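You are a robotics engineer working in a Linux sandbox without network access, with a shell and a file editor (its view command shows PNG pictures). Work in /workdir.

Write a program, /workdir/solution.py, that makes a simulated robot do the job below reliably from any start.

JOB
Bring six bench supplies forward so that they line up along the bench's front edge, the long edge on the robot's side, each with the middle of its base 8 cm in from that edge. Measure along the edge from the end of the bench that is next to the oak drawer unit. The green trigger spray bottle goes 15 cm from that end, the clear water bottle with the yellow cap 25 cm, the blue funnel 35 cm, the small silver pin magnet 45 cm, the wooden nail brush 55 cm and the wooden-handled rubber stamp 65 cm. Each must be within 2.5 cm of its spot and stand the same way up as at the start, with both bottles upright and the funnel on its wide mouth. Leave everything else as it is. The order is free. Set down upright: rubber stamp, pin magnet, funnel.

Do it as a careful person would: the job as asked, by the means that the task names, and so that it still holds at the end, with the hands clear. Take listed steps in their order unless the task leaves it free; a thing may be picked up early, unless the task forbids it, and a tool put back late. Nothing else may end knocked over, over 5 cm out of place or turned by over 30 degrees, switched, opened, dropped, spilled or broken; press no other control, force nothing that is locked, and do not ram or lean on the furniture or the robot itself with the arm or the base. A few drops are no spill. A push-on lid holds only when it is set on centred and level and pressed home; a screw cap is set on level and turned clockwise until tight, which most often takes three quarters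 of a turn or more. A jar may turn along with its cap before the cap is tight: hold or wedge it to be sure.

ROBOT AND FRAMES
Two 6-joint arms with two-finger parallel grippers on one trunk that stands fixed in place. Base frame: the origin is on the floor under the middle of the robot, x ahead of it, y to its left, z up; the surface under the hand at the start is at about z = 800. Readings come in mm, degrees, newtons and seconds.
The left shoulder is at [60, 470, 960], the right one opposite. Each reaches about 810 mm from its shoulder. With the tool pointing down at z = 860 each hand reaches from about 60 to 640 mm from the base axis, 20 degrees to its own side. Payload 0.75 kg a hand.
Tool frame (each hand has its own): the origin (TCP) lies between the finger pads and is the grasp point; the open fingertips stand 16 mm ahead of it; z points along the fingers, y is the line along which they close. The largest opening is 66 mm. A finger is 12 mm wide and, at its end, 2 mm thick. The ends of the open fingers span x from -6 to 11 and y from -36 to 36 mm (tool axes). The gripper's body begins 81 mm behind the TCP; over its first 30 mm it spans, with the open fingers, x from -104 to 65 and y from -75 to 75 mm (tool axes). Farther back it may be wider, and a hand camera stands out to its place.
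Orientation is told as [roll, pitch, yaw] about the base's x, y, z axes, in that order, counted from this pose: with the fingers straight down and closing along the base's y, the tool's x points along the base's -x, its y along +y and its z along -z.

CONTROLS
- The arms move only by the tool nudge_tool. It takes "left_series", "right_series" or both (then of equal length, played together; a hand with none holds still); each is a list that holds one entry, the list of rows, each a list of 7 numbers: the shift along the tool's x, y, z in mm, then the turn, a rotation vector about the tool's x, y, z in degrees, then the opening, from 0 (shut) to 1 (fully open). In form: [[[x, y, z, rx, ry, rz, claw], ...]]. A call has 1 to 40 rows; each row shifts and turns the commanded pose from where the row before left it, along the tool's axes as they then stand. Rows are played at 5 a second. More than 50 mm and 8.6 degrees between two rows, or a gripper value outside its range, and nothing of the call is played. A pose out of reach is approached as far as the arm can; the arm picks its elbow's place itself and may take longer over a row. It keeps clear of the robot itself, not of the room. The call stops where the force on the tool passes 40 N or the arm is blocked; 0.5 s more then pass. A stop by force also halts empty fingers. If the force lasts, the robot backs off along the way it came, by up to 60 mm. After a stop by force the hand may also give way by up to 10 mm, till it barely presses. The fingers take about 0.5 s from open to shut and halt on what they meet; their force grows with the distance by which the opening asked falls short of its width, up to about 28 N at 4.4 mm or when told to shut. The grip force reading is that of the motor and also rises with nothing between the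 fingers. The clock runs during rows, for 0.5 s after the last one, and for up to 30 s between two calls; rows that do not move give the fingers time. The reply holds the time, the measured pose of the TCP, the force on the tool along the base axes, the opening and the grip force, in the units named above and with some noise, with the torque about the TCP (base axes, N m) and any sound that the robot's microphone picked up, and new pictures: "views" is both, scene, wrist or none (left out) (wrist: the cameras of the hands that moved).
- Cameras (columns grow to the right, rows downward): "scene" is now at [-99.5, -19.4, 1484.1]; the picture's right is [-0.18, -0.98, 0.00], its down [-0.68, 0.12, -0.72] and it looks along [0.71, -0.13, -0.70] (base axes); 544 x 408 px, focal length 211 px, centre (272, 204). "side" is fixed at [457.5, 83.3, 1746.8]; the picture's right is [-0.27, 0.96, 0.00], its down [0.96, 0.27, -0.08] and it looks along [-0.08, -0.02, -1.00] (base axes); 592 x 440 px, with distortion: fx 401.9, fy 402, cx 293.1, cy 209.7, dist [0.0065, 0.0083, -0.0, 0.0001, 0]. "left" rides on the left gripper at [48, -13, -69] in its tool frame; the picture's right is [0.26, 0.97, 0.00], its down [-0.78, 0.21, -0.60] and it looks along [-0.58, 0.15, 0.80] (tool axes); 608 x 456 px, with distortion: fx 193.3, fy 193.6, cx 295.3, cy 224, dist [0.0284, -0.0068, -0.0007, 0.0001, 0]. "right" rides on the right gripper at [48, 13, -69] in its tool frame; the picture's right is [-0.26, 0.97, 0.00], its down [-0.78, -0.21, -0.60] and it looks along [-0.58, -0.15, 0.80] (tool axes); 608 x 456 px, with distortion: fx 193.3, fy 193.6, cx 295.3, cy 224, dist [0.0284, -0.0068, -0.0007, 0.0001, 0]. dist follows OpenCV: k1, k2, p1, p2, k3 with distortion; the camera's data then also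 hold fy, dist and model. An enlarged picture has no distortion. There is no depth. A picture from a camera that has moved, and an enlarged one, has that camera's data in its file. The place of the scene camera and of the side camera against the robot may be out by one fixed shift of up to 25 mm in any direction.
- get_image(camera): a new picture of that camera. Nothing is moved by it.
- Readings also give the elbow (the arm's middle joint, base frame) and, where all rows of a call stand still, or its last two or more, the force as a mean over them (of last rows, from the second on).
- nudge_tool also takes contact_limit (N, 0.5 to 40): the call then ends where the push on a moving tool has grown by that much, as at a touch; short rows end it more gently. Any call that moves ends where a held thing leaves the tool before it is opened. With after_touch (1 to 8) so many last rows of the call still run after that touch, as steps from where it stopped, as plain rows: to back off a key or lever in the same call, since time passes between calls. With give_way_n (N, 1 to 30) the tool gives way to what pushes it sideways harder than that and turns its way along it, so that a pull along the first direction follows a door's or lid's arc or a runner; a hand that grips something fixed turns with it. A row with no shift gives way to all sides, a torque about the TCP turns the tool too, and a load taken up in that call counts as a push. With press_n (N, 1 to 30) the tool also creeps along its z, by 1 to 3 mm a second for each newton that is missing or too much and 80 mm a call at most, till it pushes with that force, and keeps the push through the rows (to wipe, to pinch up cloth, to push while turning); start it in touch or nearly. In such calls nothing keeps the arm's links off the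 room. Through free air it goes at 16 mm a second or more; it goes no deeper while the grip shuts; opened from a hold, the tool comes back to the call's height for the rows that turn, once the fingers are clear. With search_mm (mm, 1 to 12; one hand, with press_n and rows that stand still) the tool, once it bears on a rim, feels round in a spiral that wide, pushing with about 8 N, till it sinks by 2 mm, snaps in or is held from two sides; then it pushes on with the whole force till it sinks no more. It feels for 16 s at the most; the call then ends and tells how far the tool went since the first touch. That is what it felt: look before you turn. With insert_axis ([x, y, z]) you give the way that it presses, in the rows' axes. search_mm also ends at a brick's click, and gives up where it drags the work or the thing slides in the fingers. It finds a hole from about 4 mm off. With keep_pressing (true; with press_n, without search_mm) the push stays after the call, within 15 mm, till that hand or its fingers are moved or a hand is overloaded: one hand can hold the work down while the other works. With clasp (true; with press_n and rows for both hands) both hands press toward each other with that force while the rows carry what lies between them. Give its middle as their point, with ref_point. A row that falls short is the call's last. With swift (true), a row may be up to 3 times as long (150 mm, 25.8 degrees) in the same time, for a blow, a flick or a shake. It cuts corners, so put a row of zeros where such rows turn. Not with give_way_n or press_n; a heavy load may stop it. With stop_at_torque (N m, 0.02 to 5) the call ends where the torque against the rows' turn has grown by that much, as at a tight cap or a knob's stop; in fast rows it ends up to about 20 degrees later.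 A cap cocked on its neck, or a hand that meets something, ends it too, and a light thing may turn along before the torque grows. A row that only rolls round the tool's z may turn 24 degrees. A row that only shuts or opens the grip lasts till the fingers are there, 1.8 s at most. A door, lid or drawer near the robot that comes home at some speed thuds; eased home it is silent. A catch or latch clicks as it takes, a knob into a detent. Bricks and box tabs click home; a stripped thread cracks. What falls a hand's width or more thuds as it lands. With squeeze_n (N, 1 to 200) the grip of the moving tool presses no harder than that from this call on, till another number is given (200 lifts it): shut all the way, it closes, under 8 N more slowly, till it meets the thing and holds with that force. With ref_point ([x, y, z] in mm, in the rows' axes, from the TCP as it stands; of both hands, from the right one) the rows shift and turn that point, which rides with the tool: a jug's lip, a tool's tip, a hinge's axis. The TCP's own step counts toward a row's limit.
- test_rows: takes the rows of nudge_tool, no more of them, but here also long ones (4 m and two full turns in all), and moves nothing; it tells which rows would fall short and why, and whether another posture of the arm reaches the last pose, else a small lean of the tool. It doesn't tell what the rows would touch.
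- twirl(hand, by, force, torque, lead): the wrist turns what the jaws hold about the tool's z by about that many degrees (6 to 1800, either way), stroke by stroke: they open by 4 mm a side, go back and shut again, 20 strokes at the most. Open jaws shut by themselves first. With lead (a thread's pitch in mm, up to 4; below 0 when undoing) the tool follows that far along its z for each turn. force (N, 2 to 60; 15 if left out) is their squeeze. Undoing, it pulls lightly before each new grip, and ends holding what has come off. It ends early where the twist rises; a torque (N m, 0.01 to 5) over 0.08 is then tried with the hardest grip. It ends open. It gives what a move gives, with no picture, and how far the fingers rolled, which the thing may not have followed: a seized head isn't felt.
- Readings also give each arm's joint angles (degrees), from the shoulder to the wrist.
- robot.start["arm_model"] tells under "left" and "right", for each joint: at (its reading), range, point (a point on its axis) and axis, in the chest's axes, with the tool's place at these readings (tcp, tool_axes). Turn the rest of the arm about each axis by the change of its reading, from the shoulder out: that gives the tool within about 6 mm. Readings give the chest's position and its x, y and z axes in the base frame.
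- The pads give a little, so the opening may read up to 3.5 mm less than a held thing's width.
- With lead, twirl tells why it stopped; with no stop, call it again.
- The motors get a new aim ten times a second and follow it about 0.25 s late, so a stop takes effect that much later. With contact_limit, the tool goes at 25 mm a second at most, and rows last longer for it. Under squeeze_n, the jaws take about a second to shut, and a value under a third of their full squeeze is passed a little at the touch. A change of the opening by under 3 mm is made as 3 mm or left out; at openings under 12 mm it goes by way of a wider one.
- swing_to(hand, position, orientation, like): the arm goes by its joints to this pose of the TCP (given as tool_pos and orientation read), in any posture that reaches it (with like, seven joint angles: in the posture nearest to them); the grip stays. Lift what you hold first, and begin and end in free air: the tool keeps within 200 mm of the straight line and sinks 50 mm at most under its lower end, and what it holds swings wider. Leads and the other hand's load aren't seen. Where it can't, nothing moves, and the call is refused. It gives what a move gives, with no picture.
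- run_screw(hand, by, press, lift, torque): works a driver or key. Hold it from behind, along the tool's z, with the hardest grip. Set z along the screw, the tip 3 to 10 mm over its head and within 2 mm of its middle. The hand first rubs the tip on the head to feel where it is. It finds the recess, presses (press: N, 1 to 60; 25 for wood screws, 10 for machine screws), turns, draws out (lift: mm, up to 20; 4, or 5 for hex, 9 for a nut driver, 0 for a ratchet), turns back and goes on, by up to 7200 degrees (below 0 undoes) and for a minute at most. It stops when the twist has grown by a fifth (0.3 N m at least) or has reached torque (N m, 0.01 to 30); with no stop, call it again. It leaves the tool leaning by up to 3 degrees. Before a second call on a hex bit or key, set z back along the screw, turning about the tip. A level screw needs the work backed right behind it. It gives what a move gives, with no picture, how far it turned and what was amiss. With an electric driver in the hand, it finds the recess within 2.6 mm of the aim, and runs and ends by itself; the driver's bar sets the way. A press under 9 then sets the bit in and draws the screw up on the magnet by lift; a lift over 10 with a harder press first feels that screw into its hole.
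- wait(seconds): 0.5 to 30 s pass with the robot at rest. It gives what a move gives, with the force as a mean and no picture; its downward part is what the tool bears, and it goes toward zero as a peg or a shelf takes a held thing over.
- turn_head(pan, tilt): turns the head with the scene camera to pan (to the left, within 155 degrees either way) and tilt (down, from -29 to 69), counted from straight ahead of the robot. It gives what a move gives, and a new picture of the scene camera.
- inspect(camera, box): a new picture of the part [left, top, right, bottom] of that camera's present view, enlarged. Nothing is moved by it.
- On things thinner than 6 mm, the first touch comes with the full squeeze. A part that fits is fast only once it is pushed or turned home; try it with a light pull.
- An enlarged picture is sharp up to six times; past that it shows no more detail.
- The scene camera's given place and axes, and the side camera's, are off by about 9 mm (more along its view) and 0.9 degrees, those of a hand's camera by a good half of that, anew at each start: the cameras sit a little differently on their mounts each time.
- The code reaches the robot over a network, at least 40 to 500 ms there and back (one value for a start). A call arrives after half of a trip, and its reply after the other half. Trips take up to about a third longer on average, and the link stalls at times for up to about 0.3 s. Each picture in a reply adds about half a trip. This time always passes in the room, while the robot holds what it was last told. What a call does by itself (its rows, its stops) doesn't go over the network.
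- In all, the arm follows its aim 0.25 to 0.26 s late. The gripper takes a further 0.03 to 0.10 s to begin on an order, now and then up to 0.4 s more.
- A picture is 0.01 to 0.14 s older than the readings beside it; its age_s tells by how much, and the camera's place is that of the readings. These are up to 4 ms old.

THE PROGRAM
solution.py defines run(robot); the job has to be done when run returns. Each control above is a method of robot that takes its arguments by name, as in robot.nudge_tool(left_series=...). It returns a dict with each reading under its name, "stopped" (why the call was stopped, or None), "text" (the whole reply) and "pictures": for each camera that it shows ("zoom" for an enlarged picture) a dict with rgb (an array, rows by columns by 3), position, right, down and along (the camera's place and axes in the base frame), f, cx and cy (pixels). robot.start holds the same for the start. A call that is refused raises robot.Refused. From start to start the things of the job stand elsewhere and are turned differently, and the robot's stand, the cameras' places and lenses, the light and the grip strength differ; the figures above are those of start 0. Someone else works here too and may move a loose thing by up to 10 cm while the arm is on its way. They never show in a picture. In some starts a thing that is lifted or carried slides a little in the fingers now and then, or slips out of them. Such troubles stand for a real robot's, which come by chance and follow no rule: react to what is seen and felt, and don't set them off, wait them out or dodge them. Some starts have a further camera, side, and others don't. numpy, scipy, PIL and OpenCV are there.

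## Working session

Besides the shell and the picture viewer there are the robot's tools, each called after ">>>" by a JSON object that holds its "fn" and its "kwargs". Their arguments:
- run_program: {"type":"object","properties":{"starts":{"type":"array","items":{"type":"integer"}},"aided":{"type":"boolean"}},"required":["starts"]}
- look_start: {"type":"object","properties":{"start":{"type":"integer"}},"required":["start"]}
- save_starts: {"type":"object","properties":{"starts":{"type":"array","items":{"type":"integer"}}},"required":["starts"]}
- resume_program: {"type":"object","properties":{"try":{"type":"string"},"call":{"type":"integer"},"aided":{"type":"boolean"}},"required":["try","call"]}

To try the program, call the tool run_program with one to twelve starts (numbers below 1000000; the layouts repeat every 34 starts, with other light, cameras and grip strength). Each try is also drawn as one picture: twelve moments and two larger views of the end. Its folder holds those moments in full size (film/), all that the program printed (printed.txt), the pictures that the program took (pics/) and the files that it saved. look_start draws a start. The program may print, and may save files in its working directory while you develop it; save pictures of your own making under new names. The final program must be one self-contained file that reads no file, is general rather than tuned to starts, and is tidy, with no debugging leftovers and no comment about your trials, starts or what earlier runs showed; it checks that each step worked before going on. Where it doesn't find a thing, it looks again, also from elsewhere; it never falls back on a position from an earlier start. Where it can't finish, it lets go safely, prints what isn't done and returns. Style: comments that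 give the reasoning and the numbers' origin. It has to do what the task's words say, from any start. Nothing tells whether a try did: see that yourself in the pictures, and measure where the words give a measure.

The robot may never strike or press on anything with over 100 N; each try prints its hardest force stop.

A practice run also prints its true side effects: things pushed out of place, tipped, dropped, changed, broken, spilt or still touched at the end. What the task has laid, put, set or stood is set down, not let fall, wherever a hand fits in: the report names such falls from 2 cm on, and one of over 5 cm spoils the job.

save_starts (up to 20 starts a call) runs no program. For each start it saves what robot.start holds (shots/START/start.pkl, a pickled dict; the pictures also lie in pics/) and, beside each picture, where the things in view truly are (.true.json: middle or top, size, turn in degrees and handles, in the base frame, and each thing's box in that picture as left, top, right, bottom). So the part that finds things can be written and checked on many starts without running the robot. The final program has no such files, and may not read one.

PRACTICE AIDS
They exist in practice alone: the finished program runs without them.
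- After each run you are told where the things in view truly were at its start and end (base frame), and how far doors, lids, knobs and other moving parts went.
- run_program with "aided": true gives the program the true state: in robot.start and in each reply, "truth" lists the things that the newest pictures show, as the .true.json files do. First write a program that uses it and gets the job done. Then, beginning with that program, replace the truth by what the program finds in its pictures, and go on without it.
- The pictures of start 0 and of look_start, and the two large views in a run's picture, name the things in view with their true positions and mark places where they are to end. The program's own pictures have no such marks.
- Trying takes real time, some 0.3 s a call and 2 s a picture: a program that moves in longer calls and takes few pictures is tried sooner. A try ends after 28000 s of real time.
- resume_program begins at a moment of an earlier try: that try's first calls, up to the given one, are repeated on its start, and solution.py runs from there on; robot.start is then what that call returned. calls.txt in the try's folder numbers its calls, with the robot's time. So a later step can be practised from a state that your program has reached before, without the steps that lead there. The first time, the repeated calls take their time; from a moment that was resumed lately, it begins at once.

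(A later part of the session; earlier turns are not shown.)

>>> {"fn": "run_program", "kwargs": {"starts": [7140,7145,7146,7155,7157,7161,7162,7164,7165,7166,7170,7171]}}

```text
start 7140: the program ran to its end; ended at 371 s after 245 calls; force stops 0; side effects: none; picture: runs/030_start7140/film.png
truly, at the start (base frame, mm): nail brush middle [438.0, 161.0, 817.0], turned -90.0 degrees; laminate bench middle [810.0, 750.0, 400.0], turned -90.0 degrees; rubber stamp middle [488.0, 177.0, 839.0], turned -90.0 degrees; steel pin magnet middle [618.0, 276.0, 813.0], turned 164.0 degrees; trigger spray bottle middle [487.0, -179.0, 912.0], turned -90.0 degrees; water bottle middle [550.0, -10.0, 906.0], turned -90.0 degrees; funnel middle [669.0, 150.0, 862.0], turned 0.0 degrees; spray bottle trigger middle [487.0, -148.0, 980.0], turned to -0.0 degrees (shut 0.0, open 20.0); lid middle [550.0, -10.0, 1010.0], turned -90.0 degrees
truly, at the end (base frame, mm): nail brush middle [351.0, 200.0, 817.0], turned -127.0 degrees; laminate bench middle [810.0, 750.0, 400.0], turned -90.0 degrees; rubber stamp middle [354.0, 297.0, 839.0], turned -90.0 degrees; steel pin magnet middle [350.0, 101.0, 813.0], turned 164.0 degrees; trigger spray bottle middle [351.0, -199.0, 912.0], turned -91.0 degrees; water bottle middle [352.0, -104.0, 906.0], turned -130.0 degrees; funnel middle [361.0, 2.0, 862.0], turned -10.0 degrees; spray bottle trigger middle [351.0, -168.0, 980.0], turned to -0.0 degrees (shut 0.0, open 20.0); lid middle [352.0, -104.0, 1010.0], turned -130.0 degrees; big amethyst cluster middle [612.0, 527.0, 829.0], turned -90.0 degrees; pale amethyst middle [659.0, 509.0, 829.0], turned -90.0 degrees; long dark amethyst middle [655.0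, 559.0, 824.0], turned -90.0 degrees; bismuth crystal middle [622.0, 606.0, 816.0], turned -90.0 degrees
truly, parts that move: spray bottle trigger turns from 0 (shut) to 20 (open) degrees: -0 at the start, -0 to -0 on the way, -0 at the end

start 7145: the program ran to its end; ended at 492 s after 256 calls; force stops 0; side effects: none; picture: runs/030_start7145/film.png
truly, at the start (base frame, mm): nail brush middle [411.0, 138.0, 817.0], turned -90.0 degrees; laminate bench middle [810.0, 750.0, 400.0], turned -90.0 degrees; rubber stamp middle [606.0, 404.0, 839.0], turned -90.0 degrees; steel pin magnet middle [478.0, 120.0, 813.0], turned 123.0 degrees; trigger spray bottle middle [623.0, -160.0, 912.0], turned -90.0 degrees; water bottle middle [550.0, -10.0, 906.0], turned -90.0 degrees; funnel middle [650.0, 120.0, 862.0], turned -90.0 degrees; lid middle [550.0, -10.0, 1010.0], turned -90.0 degrees; spray bottle trigger middle [623.0, -129.0, 980.0], turned to -0.0 degrees (shut 0.0, open 20.0)
truly, at the end (base frame, mm): nail brush middle [351.0, 198.0, 817.0], turned -48.0 degrees; laminate bench middle [810.0, 750.0, 400.0], turned -90.0 degrees; rubber stamp middle [352.0, 296.0, 839.0], turned -101.0 degrees; steel pin magnet middle [348.0, 102.0, 813.0], turned 123.0 degrees; trigger spray bottle middle [346.0, -194.0, 912.0], turned -70.0 degrees; water bottle middle [351.0, -108.0, 906.0], turned -61.0 degrees; funnel middle [344.0, -5.0, 862.0], turned -139.0 degrees; spray bottle trigger middle [335.0, -166.0, 980.0], turned to -0.0 degrees (shut 0.0, open 20.0); lid middle [351.0, -108.0, 1010.0], turned -61.0 degrees; big amethyst cluster middle [612.0, 527.0, 829.0], turned -90.0 degrees; pale amethyst middle [659.0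, 509.0, 829.0], turned -90.0 degrees; long dark amethyst middle [655.0, 559.0, 824.0], turned -90.0 degrees; small dark amethyst middle [683.0, 501.0, 818.0], turned -90.0 degrees
truly, parts that move: spray bottle trigger turns from 0 (shut) to 20 (open) degrees: -0 at the start, -0 to -0 on the way, -0 at the end; ultrasonic bath timer knob turns from 0 (shut) to 270 (open) degrees: 0 at the start, 0 to 0 on the way, 0 at the end; ultrasonic bath power button slides from 0 (shut) to 2 (open) mm: -0 at the start, -0 to -0 on the way, -0 at the end

start 7146: the program ran to its end; ended at 442 s after 269 calls; force stops 0; side effects: none; picture: runs/030_start7146/film.png
truly, at the start (base frame, mm): nail brush middle [564.0, 19.0, 817.0], turned -90.0 degrees; laminate bench middle [860.0, 800.0, 400.0], turned -90.0 degrees; rubber stamp middle [618.0, 328.0, 839.0], turned -90.0 degrees; steel pin magnet middle [553.0, 296.0, 813.0], turned 108.0 degrees; trigger spray bottle middle [518.0, -123.0, 912.0], turned -90.0 degrees; water bottle middle [627.0, 48.0, 906.0], turned 180.0 degrees; funnel middle [700.0, 170.0, 862.0], turned -90.0 degrees; spray bottle trigger middle [518.0, -92.0, 980.0], turned to -0.0 degrees (shut 0.0, open 20.0); lid middle [627.0, 48.0, 1010.0], turned 180.0 degrees
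truly, at the end (base frame, mm): nail brush middle [402.0, 248.0, 817.0], turned 9.0 degrees; laminate bench middle [860.0, 800.0, 400.0], turned -90.0 degrees; rubber stamp middle [402.0, 349.0, 839.0], turned -91.0 degrees; steel pin magnet middle [402.0, 152.0, 813.0], turned 109.0 degrees; trigger spray bottle middle [412.0, -150.0, 912.0], turned -150.0 degrees; water bottle middle [401.0, -46.0, 906.0], turned -170.0 degrees; funnel middle [383.0, 52.0, 862.0], turned -148.0 degrees; spray bottle trigger middle [438.0, -135.0, 980.0], turned to -0.0 degrees (shut 0.0, open 20.0); lid middle [401.0, -46.0, 1010.0], turned -170.0 degrees; big amethyst cluster middle [662.0, 577.0, 829.0], turned -90.0 degrees
truly, parts that move: spray bottle trigger turns from 0 (shut) to 20 (open) degrees: -0 at the start, -0 to -0 on the way, -0 at the end

start 7155: the program ran to its end; ended at 515 s after 269 calls; force stops 0; side effects: none; picture: runs/030_start7155/film.png
truly, at the start (base frame, mm): nail brush middle [477.0, 128.0, 817.0], turned -90.0 degrees; laminate bench middle [860.0, 750.0, 400.0], turned -90.0 degrees; rubber stamp middle [540.0, 287.0, 839.0], turned -90.0 degrees; steel pin magnet middle [530.0, 175.0, 813.0], turned 42.0 degrees; trigger spray bottle middle [505.0, -181.0, 912.0], turned -90.0 degrees; water bottle middle [600.0, -10.0, 906.0], turned -90.0 degrees; funnel middle [700.0, 120.0, 862.0], turned -90.0 degrees; spray bottle trigger middle [505.0, -150.0, 980.0], turned to -0.0 degrees (shut 0.0, open 20.0); lid middle [600.0, -10.0, 1010.0], turned -90.0 degrees
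truly, at the end (base frame, mm): nail brush middle [402.0, 202.0, 817.0], turned -118.0 degrees; laminate bench middle [860.0, 750.0, 400.0], turned -90.0 degrees; rubber stamp middle [403.0, 304.0, 839.0], turned -90.0 degrees; steel pin magnet middle [401.0, 104.0, 813.0], turned -2.0 degrees; trigger spray bottle middle [401.0, -198.0, 912.0], turned -91.0 degrees; water bottle middle [401.0, -105.0, 906.0], turned -160.0 degrees; funnel middle [395.0, 0.0, 862.0], turned -140.0 degrees; spray bottle trigger middle [401.0, -168.0, 980.0], turned to -0.0 degrees (shut 0.0, open 20.0); lid middle [401.0, -105.0, 1010.0], turned -160.0 degrees; big amethyst cluster middle [662.0, 527.0, 829.0], turned -90.0 degrees; pale amethyst middle [709.0, 509.0, 829.0], turned -90.0 degrees; small bismuth bar middle [653.0, 599.0, 812.0], turned -90.0 degrees
truly, parts that move: spray bottle trigger turns from 0 (shut) to 20 (open) degrees: -0 at the start, -0 to -0 on the way, -0 at the end
Setback: the pin magnet is not where it was.

start 7157: the program ran to its end; ended at 403 s after 273 calls; force stops 0; side effects: none; picture: runs/030_start7157/film.png
truly, at the start (base frame, mm): nail brush middle [415.0, 89.0, 817.0], turned -90.0 degrees; laminate bench middle [810.0, 800.0, 400.0], turned -90.0 degrees; rubber stamp middle [603.0, 379.0, 839.0], turned -90.0 degrees; steel pin magnet middle [518.0, 144.0, 813.0], turned 27.0 degrees; trigger spray bottle middle [447.0, -124.0, 912.0], turned -90.0 degrees; water bottle middle [619.0, 10.0, 906.0], turned 90.0 degrees; funnel middle [650.0, 170.0, 862.0], turned -90.0 degrees; spray bottle trigger middle [447.0, -93.0, 980.0], turned to -0.0 degrees (shut 0.0, open 20.0); lid middle [619.0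, 10.0, 1010.0], turned 90.0 degrees
truly, at the end (base frame, mm): nail brush middle [351.0, 249.0, 817.0], turned -89.0 degrees; laminate bench middle [810.0, 800.0, 400.0], turned -90.0 degrees; rubber stamp middle [350.0, 352.0, 839.0], turned -91.0 degrees; steel pin magnet middle [351.0, 149.0, 813.0], turned 61.0 degrees; trigger spray bottle middle [352.0, -150.0, 912.0], turned -90.0 degrees; water bottle middle [350.0, -57.0, 906.0], turned 21.0 degrees; funnel middle [359.0, 45.0, 862.0], turned -38.0 degrees; spray bottle trigger middle [352.0, -120.0, 980.0], turned to -0.0 degrees (shut 0.0, open 20.0); lid middle [350.0, -57.0, 1010.0], turned 21.0 degrees; big amethyst cluster middle [612.0, 577.0, 829.0], turned -90.0 degrees; pale amethyst middle [659.0, 559.0, 829.0], turned -90.0 degrees
truly, parts that move: spray bottle trigger turns from 0 (shut) to 20 (open) degrees: -0 at the start, -0 to -0 on the way, -0 at the end; ultrasonic bath timer knob turns from 0 (shut) to 270 (open) degrees: 0 at the start, 0 to 0 on the way, 0 at the end
Setback: the funnel is not where it was.

start 7161: the program ran to its end; ended at 419 s after 251 calls; force stops 1, the hardest at 40 N; side effects: none; picture: runs/030_start7161/film.png
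truly, at the start (base frame, mm): nail brush middle [455.0, 158.0, 817.0], turned -90.0 degrees; laminate bench middle [860.0, 800.0, 400.0], turned -90.0 degrees; rubber stamp middle [541.0, 350.0, 839.0], turned -90.0 degrees; steel pin magnet middle [501.0, 234.0, 813.0], turned 133.0 degrees; trigger spray bottle middle [568.0, -130.0, 912.0], turned -90.0 degrees; water bottle middle [617.0, 35.0, 906.0], turned 1.0 degrees; funnel middle [700.0, 170.0, 862.0], turned -90.0 degrees; spray bottle trigger middle [568.0, -99.0, 980.0], turned to -0.0 degrees (shut 0.0, open 20.0); lid middle [617.0, 35.0, 1010.0], turned 1.0 degrees
truly, at the end (base frame, mm): nail brush middle [401.0, 248.0, 817.0], turned -90.0 degrees; laminate bench middle [860.0, 800.0, 400.0], turned -90.0 degrees; rubber stamp middle [403.0, 350.0, 839.0], turned -90.0 degrees; steel pin magnet middle [400.0, 155.0, 813.0], turned 153.0 degrees; trigger spray bottle middle [411.0, -151.0, 912.0], turned -150.0 degrees; water bottle middle [407.0, -57.0, 906.0], turned -59.0 degrees; funnel middle [410.0, 48.0, 862.0], turned -40.0 degrees; spray bottle trigger middle [438.0, -136.0, 980.0], turned to -0.0 degrees (shut 0.0, open 20.0); lid middle [407.0, -57.0, 1010.0], turned -59.0 degrees; big amethyst cluster middle [662.0, 577.0, 829.0], turned -90.0 degrees
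truly, parts that move: spray bottle trigger turns from 0 (shut) to 20 (open) degrees: -0 at the start, -0 to -0 on the way, -0 at the end

start 7162: the program ran to its end; ended at 468 s after 254 calls; force stops 0; side effects: none; picture: runs/030_start7162/film.png
truly, at the start (base frame, mm): nail brush middle [546.0, 53.0, 817.0], turned -90.0 degrees; laminate bench middle [810.0, 700.0, 400.0], turned -90.0 degrees; rubber stamp middle [520.0, 314.0, 839.0], turned -90.0 degrees; steel pin magnet middle [444.0, 46.0, 813.0], turned -125.0 degrees; trigger spray bottle middle [465.0, -113.0, 912.0], turned -90.0 degrees; water bottle middle [550.0, -60.0, 906.0], turned -90.0 degrees; funnel middle [650.0, 70.0, 862.0], turned -90.0 degrees; spray bottle trigger middle [465.0, -82.0, 980.0], turned to -0.0 degrees (shut 0.0, open 20.0); lid middle [550.0, -60.0, 1010.0], turned -90.0 degrees
truly, at the end (base frame, mm): nail brush middle [354.0, 147.0, 817.0], turned -3.0 degrees; laminate bench middle [810.0, 700.0, 400.0], turned -90.0 degrees; rubber stamp middle [352.0, 247.0, 839.0], turned -91.0 degrees; steel pin magnet middle [351.0, 52.0, 813.0], turned -126.0 degrees; trigger spray bottle middle [351.0, -246.0, 912.0], turned -91.0 degrees; water bottle middle [348.0, -156.0, 906.0], turned -149.0 degrees; funnel middle [345.0, -53.0, 862.0], turned -140.0 degrees; spray bottle trigger middle [351.0, -215.0, 980.0], turned to -0.0 degrees (shut 0.0, open 20.0); lid middle [348.0, -156.0, 1010.0], turned -149.0 degrees; big amethyst cluster middle [612.0, 477.0, 829.0], turned -90.0 degrees; small bismuth bar middle [603.0, 549.0, 812.0], turned -90.0 degrees; pale amethyst middle [659.0, 459.0, 829.0], turned -90.0 degrees;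 long dark amethyst middle [655.0, 509.0, 824.0], turned -90.0 degrees; bismuth crystal middle [622.0, 556.0, 816.0], turned -90.0 degrees; green bismuth note middle [624.0, 570.0, 808.0], its own corners [[601.0, 593.0, 809.0], [596.0, 551.0, 808.0], [648.0, 543.0, 808.0], [646.0, 597.0, 808.0]], 100% lying open; small dark amethyst middle [683.0, 451.0, 818.0], turned -90.0 degrees
truly, parts that move: spray bottle trigger turns from 0 (shut) to 20 (open) degrees: -0 at the start, -0 to -0 on the way, -0 at the end

start 7164: the program ran to its end; ended at 472 s after 292 calls; force stops 0; side effects: none; picture: runs/030_start7164/film.png
truly, at the start (base frame, mm): nail brush middle [427.0, -6.0, 817.0], turned -90.0 degrees; laminate bench middle [810.0, 750.0, 400.0], turned -90.0 degrees; rubber stamp middle [458.0, 195.0, 839.0], turned -90.0 degrees; steel pin magnet middle [637.0, 251.0, 813.0], turned 157.0 degrees; trigger spray bottle middle [448.0, -176.0, 912.0], turned -90.0 degrees; water bottle middle [550.0, -10.0, 906.0], turned -90.0 degrees; funnel middle [650.0, 120.0, 862.0], turned -90.0 degrees; spray bottle trigger middle [448.0, -145.0, 980.0], turned to -0.0 degrees (shut 0.0, open 20.0); lid middle [550.0, -10.0, 1010.0], turned -90.0 degrees; measuring jug middle [750.0, -220.0, 872.0], turned -90.0 degrees
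truly, at the end (base frame, mm): nail brush middle [351.0, 199.0, 817.0], turned 46.0 degrees; laminate bench middle [810.0, 750.0, 400.0], turned -90.0 degrees; rubber stamp middle [348.0, 295.0, 839.0], turned -92.0 degrees; steel pin magnet middle [350.0, 102.0, 813.0], turned 165.0 degrees; trigger spray bottle middle [349.0, -198.0, 912.0], turned -91.0 degrees; water bottle middle [357.0, -101.0, 906.0], turned -131.0 degrees; funnel middle [347.0, -2.0, 862.0], turned -136.0 degrees; spray bottle trigger middle [349.0, -167.0, 980.0], turned to -0.0 degrees (shut 0.0, open 20.0); big amethyst cluster middle [612.0, 527.0, 829.0], turned -90.0 degrees; lid middle [357.0, -101.0, 1010.0], turned -131.0 degrees; pale amethyst middle [659.0, 509.0, 829.0], turned -90.0 degrees; long dark amethyst middle [655.0, 559.0, 824.0], turned -90.0 degrees; bismuth crystal middle [622.0, 606.0, 816.0], turned -90.0 degrees; green bismuth note middle [624.0, 620.0, 808.0], its own corners [[601.0, 643.0, 809.0], [596.0, 601.0, 808.0], [648.0, 593.0, 808.0], [646.0, 648.0, 808.0]], 100% lying open; grey and purple jasper middle [719.0, 522.0, 822.0], turned -90.0 degrees
truly, parts that move: spray bottle trigger turns from 0 (shut) to 20 (open) degrees: -0 at the start, -0 to -0 on the way, -0 at the end

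start 7165: the program ran to its end; ended at 440 s after 253 calls; force stops 0; side effects: none; picture: runs/030_start7165/film.png
truly, at the start (base frame, mm): nail brush middle [443.0, 43.0, 817.0], turned -90.0 degrees; laminate bench middle [810.0, 700.0, 400.0], turned -90.0 degrees; rubber stamp middle [597.0, 238.0, 839.0], turned -90.0 degrees; steel pin magnet middle [470.0, 276.0, 813.0], turned 173.0 degrees; trigger spray bottle middle [582.0, -182.0, 912.0], turned -90.0 degrees; water bottle middle [550.0, -60.0, 906.0], turned -90.0 degrees; funnel middle [650.0, 70.0, 862.0], turned -90.0 degrees; lid middle [550.0, -60.0, 1010.0], turned -90.0 degrees; spray bottle trigger middle [582.0, -151.0, 980.0], turned to -0.0 degrees (shut 0.0, open 20.0)
truly, at the end (base frame, mm): nail brush middle [351.0, 147.0, 817.0], turned -90.0 degrees; laminate bench middle [810.0, 700.0, 400.0], turned -90.0 degrees; rubber stamp middle [353.0, 245.0, 839.0], turned -90.0 degrees; steel pin magnet middle [351.0, 52.0, 813.0], turned 173.0 degrees; trigger spray bottle middle [360.0, -252.0, 912.0], turned -170.0 degrees; water bottle middle [349.0, -154.0, 906.0], turned -118.0 degrees; funnel middle [342.0, -53.0, 862.0], turned -140.0 degrees; spray bottle trigger middle [391.0, -247.0, 980.0], turned to -0.0 degrees (shut 0.0, open 20.0); lid middle [349.0, -154.0, 1010.0], turned -118.0 degrees; big amethyst cluster middle [612.0, 477.0, 829.0], turned -90.0 degrees; pale amethyst middle [659.0, 459.0, 829.0], turned -90.0 degrees; small bismuth bar middle [603.0, 549.0, 812.0], turned -90.0 degrees; long dark amethyst middle [655.0, 509.0, 824.0], turned -90.0 degrees; bismuth crystal middle [622.0, 556.0, 816.0], turned -90.0 degrees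; green bismuth note middle [624.0, 570.0, 808.0], its own corners [[601.0, 593.0, 809.0], [596.0, 551.0, 808.0], [648.0, 543.0, 808.0], [646.0, 598.0, 808.0]], 100% lying open; small dark amethyst middle [683.0, 451.0, 818.0], turned -90.0 degrees
truly, parts that move: spray bottle trigger turns from 0 (shut) to 20 (open) degrees: -0 at the start, -0 to -0 on the way, -0 at the end

start 7166: the program ran to its end; ended at 389 s after 251 calls; force stops 0; side effects: none; picture: runs/030_start7166/film.png
truly, at the start (base frame, mm): nail brush middle [434.0, 82.0, 817.0], turned -90.0 degrees; laminate bench middle [760.0, 700.0, 400.0], turned -90.0 degrees; rubber stamp middle [557.0, 338.0, 839.0], turned -90.0 degrees; steel pin magnet middle [445.0, 237.0, 813.0], turned -51.0 degrees; trigger spray bottle middle [388.0, -173.0, 912.0], turned -90.0 degrees; water bottle middle [500.0, -60.0, 906.0], turned -90.0 degrees; funnel middle [595.0, 58.0, 862.0], turned 90.0 degrees; spray bottle trigger middle [388.0, -142.0, 980.0], turned to -0.0 degrees (shut 0.0, open 20.0); lid middle [500.0, -60.0, 1010.0], turned -90.0 degrees; measuring jug middle [700.0, -270.0, 872.0], turned -90.0 degrees
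truly, at the end (base frame, mm): nail brush middle [302.0, 146.0, 817.0], turned -100.0 degrees; laminate bench middle [760.0, 700.0, 400.0], turned -90.0 degrees; rubber stamp middle [303.0, 247.0, 839.0], turned -89.0 degrees; steel pin magnet middle [302.0, 53.0, 813.0], turned -52.0 degrees; trigger spray bottle middle [298.0, -250.0, 912.0], turned -91.0 degrees; water bottle middle [302.0, -152.0, 906.0], turned -121.0 degrees; funnel middle [297.0, -38.0, 862.0], turned 131.0 degrees; spray bottle trigger middle [298.0, -219.0, 980.0], turned to -0.0 degrees (shut 0.0, open 20.0); lid middle [302.0, -152.0, 1010.0], turned -121.0 degrees; big amethyst cluster middle [562.0, 477.0, 829.0], turned -90.0 degrees; pale amethyst middle [609.0, 459.0, 829.0], turned -90.0 degrees; small bismuth bar middle [553.0, 549.0, 812.0], turned -90.0 degrees; long dark amethyst middle [605.0, 509.0, 824.0], turned -90.0 degrees; bismuth crystal middle [572.0, 556.0, 816.0], turned -90.0 degrees; pink amethyst note middle [601.0, 479.0, 808.0], its own corners [[576.0, 501.0, 808.0], [583.0, 452.0, 808.0], [622.0, 457.0, 808.0], [627.0, 499.0, 808.0]], 100% lying open; small dark amethyst middle [633.0, 451.0, 818.0], turned -90.0 degrees
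truly, parts that move: spray bottle trigger turns from 0 (shut) to 20 (open) degrees: -0 at the start, -0 to -0 on the way, -0 at the end

start 7170: the program ran to its end; ended at 369 s after 246 calls; force stops 0; side effects: none; picture: runs/030_start7170/film.png
truly, at the start (base frame, mm): nail brush middle [407.0, 81.0, 817.0], turned -90.0 degrees; laminate bench middle [810.0, 800.0, 400.0], turned -90.0 degrees; rubber stamp middle [512.0, 455.0, 839.0], turned -90.0 degrees; steel pin magnet middle [490.0, 308.0, 813.0], turned -121.0 degrees; trigger spray bottle middle [426.0, -62.0, 912.0], turned -90.0 degrees; water bottle middle [548.0, -15.0, 906.0], turned -90.0 degrees; funnel middle [650.0, 170.0, 862.0], turned -90.0 degrees; spray bottle trigger middle [426.0, -31.0, 980.0], turned to -0.0 degrees (shut 0.0, open 20.0); lid middle [548.0, -15.0, 1010.0], turned -90.0 degrees; measuring jug middle [750.0, -170.0, 872.0], turned -90.0 degrees
truly, at the end (base frame, mm): nail brush middle [354.0, 248.0, 817.0], turned -90.0 degrees; laminate bench middle [810.0, 800.0, 400.0], turned -90.0 degrees; rubber stamp middle [353.0, 350.0, 839.0], turned -90.0 degrees; steel pin magnet middle [353.0, 151.0, 813.0], turned -120.0 degrees; trigger spray bottle middle [350.0, -146.0, 912.0], turned -91.0 degrees; water bottle middle [352.0, -52.0, 906.0], turned -150.0 degrees; funnel middle [361.0, 49.0, 862.0], turned -39.0 degrees; spray bottle trigger middle [350.0, -116.0, 980.0], turned to -0.0 degrees (shut 0.0, open 20.0); big amethyst cluster middle [612.0, 577.0, 829.0], turned -90.0 degrees; lid middle [352.0, -52.0, 1010.0], turned -150.0 degrees; pale amethyst middle [659.0, 559.0, 829.0], turned -90.0 degrees
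truly, parts that move: spray bottle trigger turns from 0 (shut) to 20 (open) degrees: -0 at the start, -0 to -0 on the way, -0 at the end

start 7171: the program ran to its end; ended at 616 s after 422 calls; force stops 10, the hardest at 40 N; side effects: none; picture: runs/030_start7171/film.png
truly, at the start (base frame, mm): nail brush middle [454.0, 129.0, 817.0], turned -90.0 degrees; laminate bench middle [810.0, 800.0, 400.0], turned -90.0 degrees; rubber stamp middle [467.0, 287.0, 839.0], turned -90.0 degrees; steel pin magnet middle [603.0, 300.0, 813.0], turned -173.0 degrees; trigger spray bottle middle [618.0, -77.0, 912.0], turned -90.0 degrees; water bottle middle [550.0, 40.0, 906.0], turned -90.0 degrees; funnel middle [650.0, 170.0, 862.0], turned -90.0 degrees; lid middle [550.0, 40.0, 1010.0], turned -90.0 degrees; spray bottle trigger middle [618.0, -46.0, 980.0], turned to -0.0 degrees (shut 0.0, open 20.0)
truly, at the end (base frame, mm): nail brush middle [352.0, 248.0, 817.0], turned -80.0 degrees; laminate bench middle [810.0, 800.0, 400.0], turned -90.0 degrees; rubber stamp middle [351.0, 349.0, 839.0], turned -90.0 degrees; steel pin magnet middle [350.0, 147.0, 813.0], turned -144.0 degrees; trigger spray bottle middle [355.0, -154.0, 912.0], turned -170.0 degrees; water bottle middle [351.0, -54.0, 906.0], turned -90.0 degrees; funnel middle [344.0, 47.0, 862.0], turned -139.0 degrees; spray bottle trigger middle [385.0, -148.0, 980.0], turned to -0.0 degrees (shut 0.0, open 20.0); big amethyst cluster middle [612.0, 577.0, 829.0], turned -90.0 degrees; lid middle [351.0, -54.0, 1010.0], turned -90.0 degrees; pale amethyst middle [659.0, 559.0, 829.0], turned -90.0 degrees
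truly, parts that move: spray bottle trigger turns from 0 (shut) to 20 (open) degrees: -0 at the start, -0 to -0 on the way, -0 at the end; ultrasonic bath timer knob turns from 0 (shut) to 270 (open) degrees: 0 at the start, 0 to 0 on the way, 0 at the end
Setback: the right arm is stopped again and again.
Setback: the right arm is stopped again and again.
Setback: the right arm is stopped again and again.
```

```bash
cd /workdir && ls -la solution.py && md5sum solution.py && wc -l solution.py && ls runs | tail -14 && ls runs/030_start7171 && cat runs/030_start7171/printed.txt | head -60 && grep -n "open(\|pickle\|truth\|imwrite\|np.save\|np.load" solution.py
```

```text
-rw-r--r-- 1 agent agent 80264 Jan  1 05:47 solution.py
92da9bb1af76bd85fed0e520f67514ba  solution.py
1574 solution.py
029_start6143
029_start6148
030_start7140
030_start7145
030_start7146
030_start7155
030_start7157
030_start7161
030_start7162
030_start7164
030_start7165
030_start7166
030_start7170
030_start7171
calls.txt
film
film.png
pics
printed.txt
solution.py
Setback: the right arm is stopped again and again.
Setback: the right arm is stopped again and again.
Setback: the right arm is stopped again and again.
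```

View /workdir/runs/030_start7171/film.png

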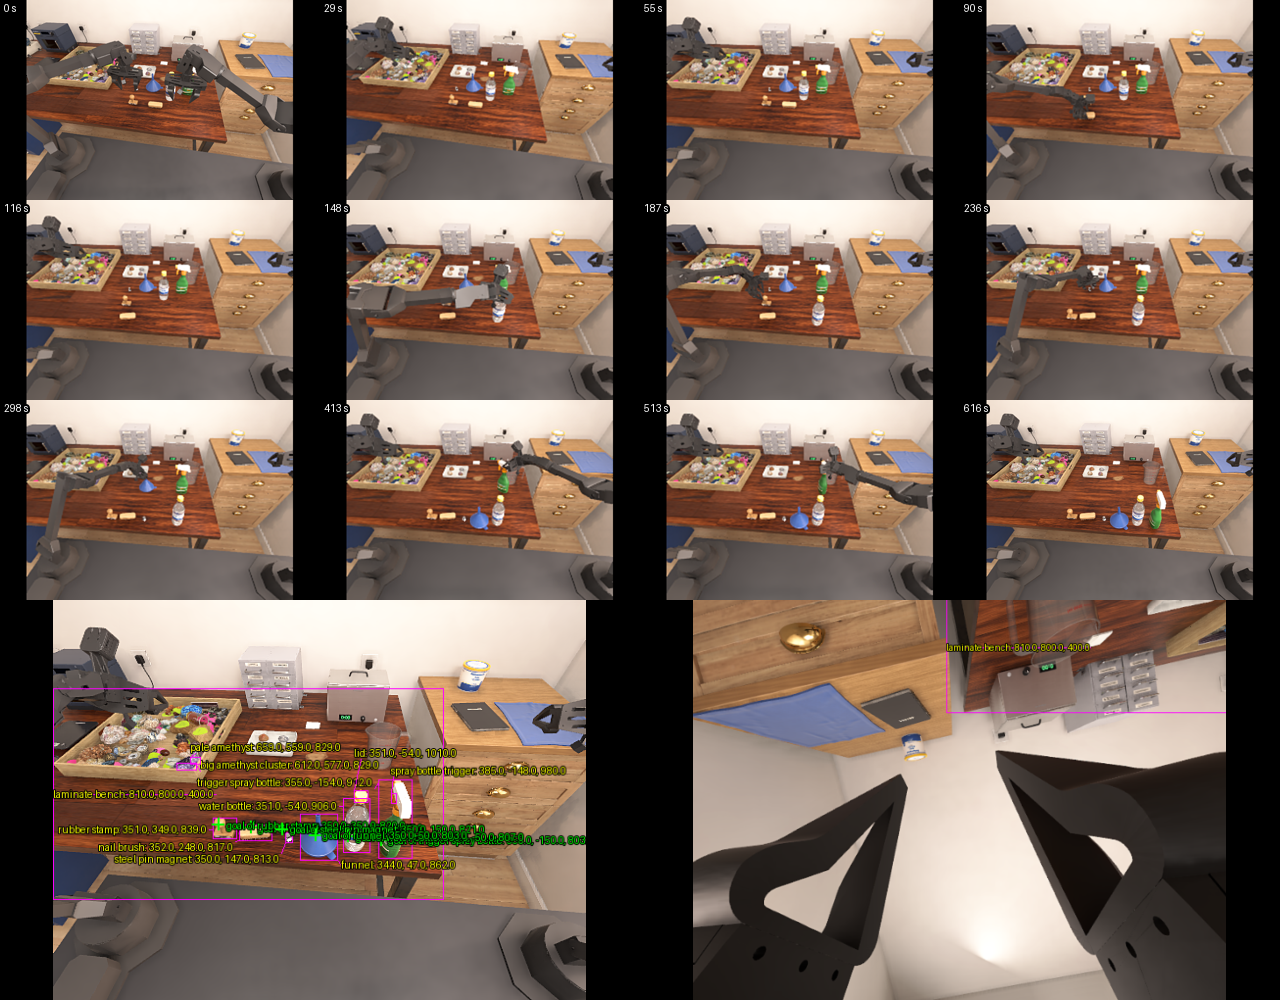

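```bash
cd /workdir && cmp solution.py runs/030_start7171/solution.py && echo "same file as tested"; wc -l runs/030_start7171/calls.txt; awk '{print substr($0,1,220)}' runs/030_start7171/calls.txt | tail -130; ls runs/030_start7171/film
```

```text
same file as tested
422 runs/030_start7171/calls.txt
293 428.8 s nudge_tool
294 432.1 s nudge_tool
295 436.0 s nudge_tool
296 436.1 s inspect
297 436.4 s inspect
298 436.6 s inspect
299 436.8 s inspect
300 437.0 s inspect
301 437.2 s inspect
302 437.4 s inspect
303 437.6 s inspect
304 437.8 s inspect
305 443.5 s swing_to
306 444.7 s nudge_tool
307 449.8 s nudge_tool
308 449.9 s inspect
309 450.1 s inspect
310 451.9 s nudge_tool
311 453.5 s nudge_tool
312 454.3 s nudge_tool
313 457.2 s nudge_tool
314 458.0 s nudge_tool
315 460.7 s nudge_tool
316 461.9 s nudge_tool
317 463.2 s nudge_tool
318 464.0 s nudge_tool
319 465.4 s nudge_tool
320 466.7 s nudge_tool
321 468.7 s nudge_tool
322 471.4 s nudge_tool
323 472.6 s nudge_tool
324 473.4 s nudge_tool
325 473.8 s inspect
326 474.0 s inspect
327 475.7 s nudge_tool
328 477.2 s nudge_tool
329 478.8 s nudge_tool
330 480.4 s nudge_tool
331 482.7 s nudge_tool
332 484.1 s nudge_tool
333 487.4 s nudge_tool
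334 492.1 s nudge_tool
335 492.4 s inspect
336 492.6 s inspect
337 492.8 s inspect
338 493.0 s inspect
339 493.2 s inspect
340 493.4 s inspect
341 493.6 s inspect
342 493.9 s inspect
343 494.1 s inspect
344 499.1 s swing_to
345 500.3 s nudge_tool
346 504.4 s nudge_tool
347 504.5 s inspect
348 504.7 s inspect
349 506.4 s nudge_tool
350 507.3 s nudge_tool
351 510.1 s nudge_tool
352 510.9 s nudge_tool
353 513.5 s nudge_tool
354 514.3 s nudge_tool
355 516.5 s nudge_tool
356 518.8 s nudge_tool
357 520.0 s nudge_tool
358 520.9 s nudge_tool
359 521.2 s inspect
360 521.4 s inspect
361 529.0 s nudge_tool
362 530.4 s nudge_tool
363 531.2 s nudge_tool
364 532.8 s nudge_tool
365 535.0 s nudge_tool
366 537.2 s nudge_tool
367 539.3 s nudge_tool
368 540.7 s nudge_tool
369 544.1 s nudge_tool
370 549.2 s nudge_tool
371 549.4 s inspect
372 549.6 s inspect
373 549.8 s inspect
374 550.0 s inspect
375 550.2 s inspect
376 550.4 s inspect
377 550.6 s inspect
378 550.8 s inspect
379 551.0 s inspect
380 552.9 s swing_to
381 554.1 s nudge_tool
382 558.5 s nudge_tool
383 558.6 s inspect
384 558.8 s inspect
385 560.6 s nudge_tool
386 561.5 s nudge_tool
387 564.3 s nudge_tool
388 565.6 s nudge_tool
389 566.4 s nudge_tool
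390 569.1 s nudge_tool
391 570.4 s nudge_tool
392 571.2 s nudge_tool
393 572.7 s nudge_tool
394 573.9 s nudge_tool
395 575.1 s nudge_tool
396 576.4 s nudge_tool
397 578.4 s nudge_tool
398 580.7 s nudge_tool
399 581.9 s nudge_tool
400 582.7 s nudge_tool
401 583.1 s inspect
402 583.3 s inspect
403 592.1 s nudge_tool
404 595.3 s nudge_tool
405 596.6 s nudge_tool
406 597.5 s nudge_tool
407 599.0 s nudge_tool
408 600.2 s nudge_tool
409 602.5 s nudge_tool
410 604.5 s nudge_tool
411 605.9 s nudge_tool
412 609.2 s nudge_tool
413 614.5 s nudge_tool
414 614.7 s inspect
415 614.9 s inspect
416 615.1 s inspect
417 615.3 s inspect
418 615.5 s inspect
419 615.7 s inspect
420 615.9 s inspect
421 616.1 s inspect
422 616.3 s inspect
00_0s.png
01_29s.png
02_55s.png
03_90s.png
04_116s.png
05_148s.png
06_187s.png
07_236s.png
08_298s.png
09_413s.png
10_513s.png
11_616s.png
```

```bash
cd /workdir && grep -n "stopped again" -B45 -A12 solution.py | head -150
```

```text
886-        so little lever along it that their friction alone can read as the robot's limit of 40 N.
887-        """
888-        self.more_lag *= np.exp(-abs(path[-1] - self.q).max() / 30)    # it was learned for this posture
889-        path = self.spare_shoulder(path)
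890-        self.sense[1] = STILL       # only the shoulder has friction enough to stand safely within it
891-        rows = []
892-        for before, q in zip([self.q, *path], path):
893-            self.sense = np.where(abs(q - before) > 0.01, np.where(q > before, FORWARD, BACKWARD), self.sense)
894-            command = Body(*chain(self.shoulder, q - self.lag(q))[:2])
895-            step, self.command = self.command.own_axes(command), command
896-            twist = vector_of(step.R)       # a row may take 50 mm and 8.6 degrees
897-            n = 1 + int(max(np.linalg.norm(step.p) / 48, np.degrees(np.linalg.norm(twist)) / 8.3))
898-            rows += [[*(step.p @ turn(twist * k / n) / n), *np.degrees(twist / n)] for k in range(n)]
899-        try:
900-            self.play(rows + [np.zeros(6)])
901-        except Stopped as stop:
902-            if self.stretch < STRETCHED or "force" not in str(stop):
903-                raise
904-            if self.laden:
905-                self.lifts_to = min(self.lifts_to, reach_of(self.q) - 10)
906-            return False
907-        if learn:
908-            self.more_lag[self.sense, np.arange(6)] += self.q - path[-1]
909-            self.more_lag = self.more_lag.clip(-2, 2)
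910-        return True
911-
912-    def timed(self, poses, pace):
913-        """Joint readings along poses, at most pace mm a row, with a gentle start and end."""
914-        q = self.joints(poses)[0]
915-        q += np.linspace(1, 0, len(q))[:, None] * (self.q - q[0])
916-        rows = np.maximum(np.linalg.norm(np.diff(poses[:, :3], axis=0), axis=1) / pace,
917-                          abs(np.diff(q, axis=0) * [1, 1.5, 1.5, 1, 1, 1]).max(1) / (1.5 + pace / 7))
918-        clock = np.r_[0, np.cumsum(rows + 1e-6)]
919-        speed = np.r_[0.3, 0.7, np.ones(max(int(clock[-1]) - 1, 0)), 0.7, 0.3]
920-        ticks = np.cumsum(speed) / speed.sum() * clock[-1]
921-        return np.array([np.interp(ticks, clock, joint) for joint in q.T]).T
922-
923-    def follow(self, poses, pace, learn=True):
924-        """Goes through poses; stopped by friction, it sags, gets back onto its way and goes on."""
925-        self.pose = poses[-1].copy()
926-        for _ in range(3):
927-            if self.drive(self.timed(poses, pace), learn):
928-                return
929-            nearest = np.linalg.norm(poses[:, :3] - self.tool.p, axis=1).argmin()
930-            poses = np.vstack([self.true_pose(), poses[nearest:]])
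931:        raise Trouble(f"the {self.side} arm is stopped again and again")
932-
933-    def go(self, pose, pace, learn=True):
934-        self.follow(np.linspace(self.pose, pose, 12), pace, learn)
935-
936-    def goal(self):
937-        """The joint readings that come as near to the pose as the shoulder allows."""
938-        return self.spare_shoulder(self.joints(self.pose[None])[0])[0]
939-
940-    def miss(self):
941-        return np.linalg.norm(chain(self.shoulder, self.goal())[0] - chain(self.shoulder, self.q)[0])
942-
943-    def settle(self, within):
```

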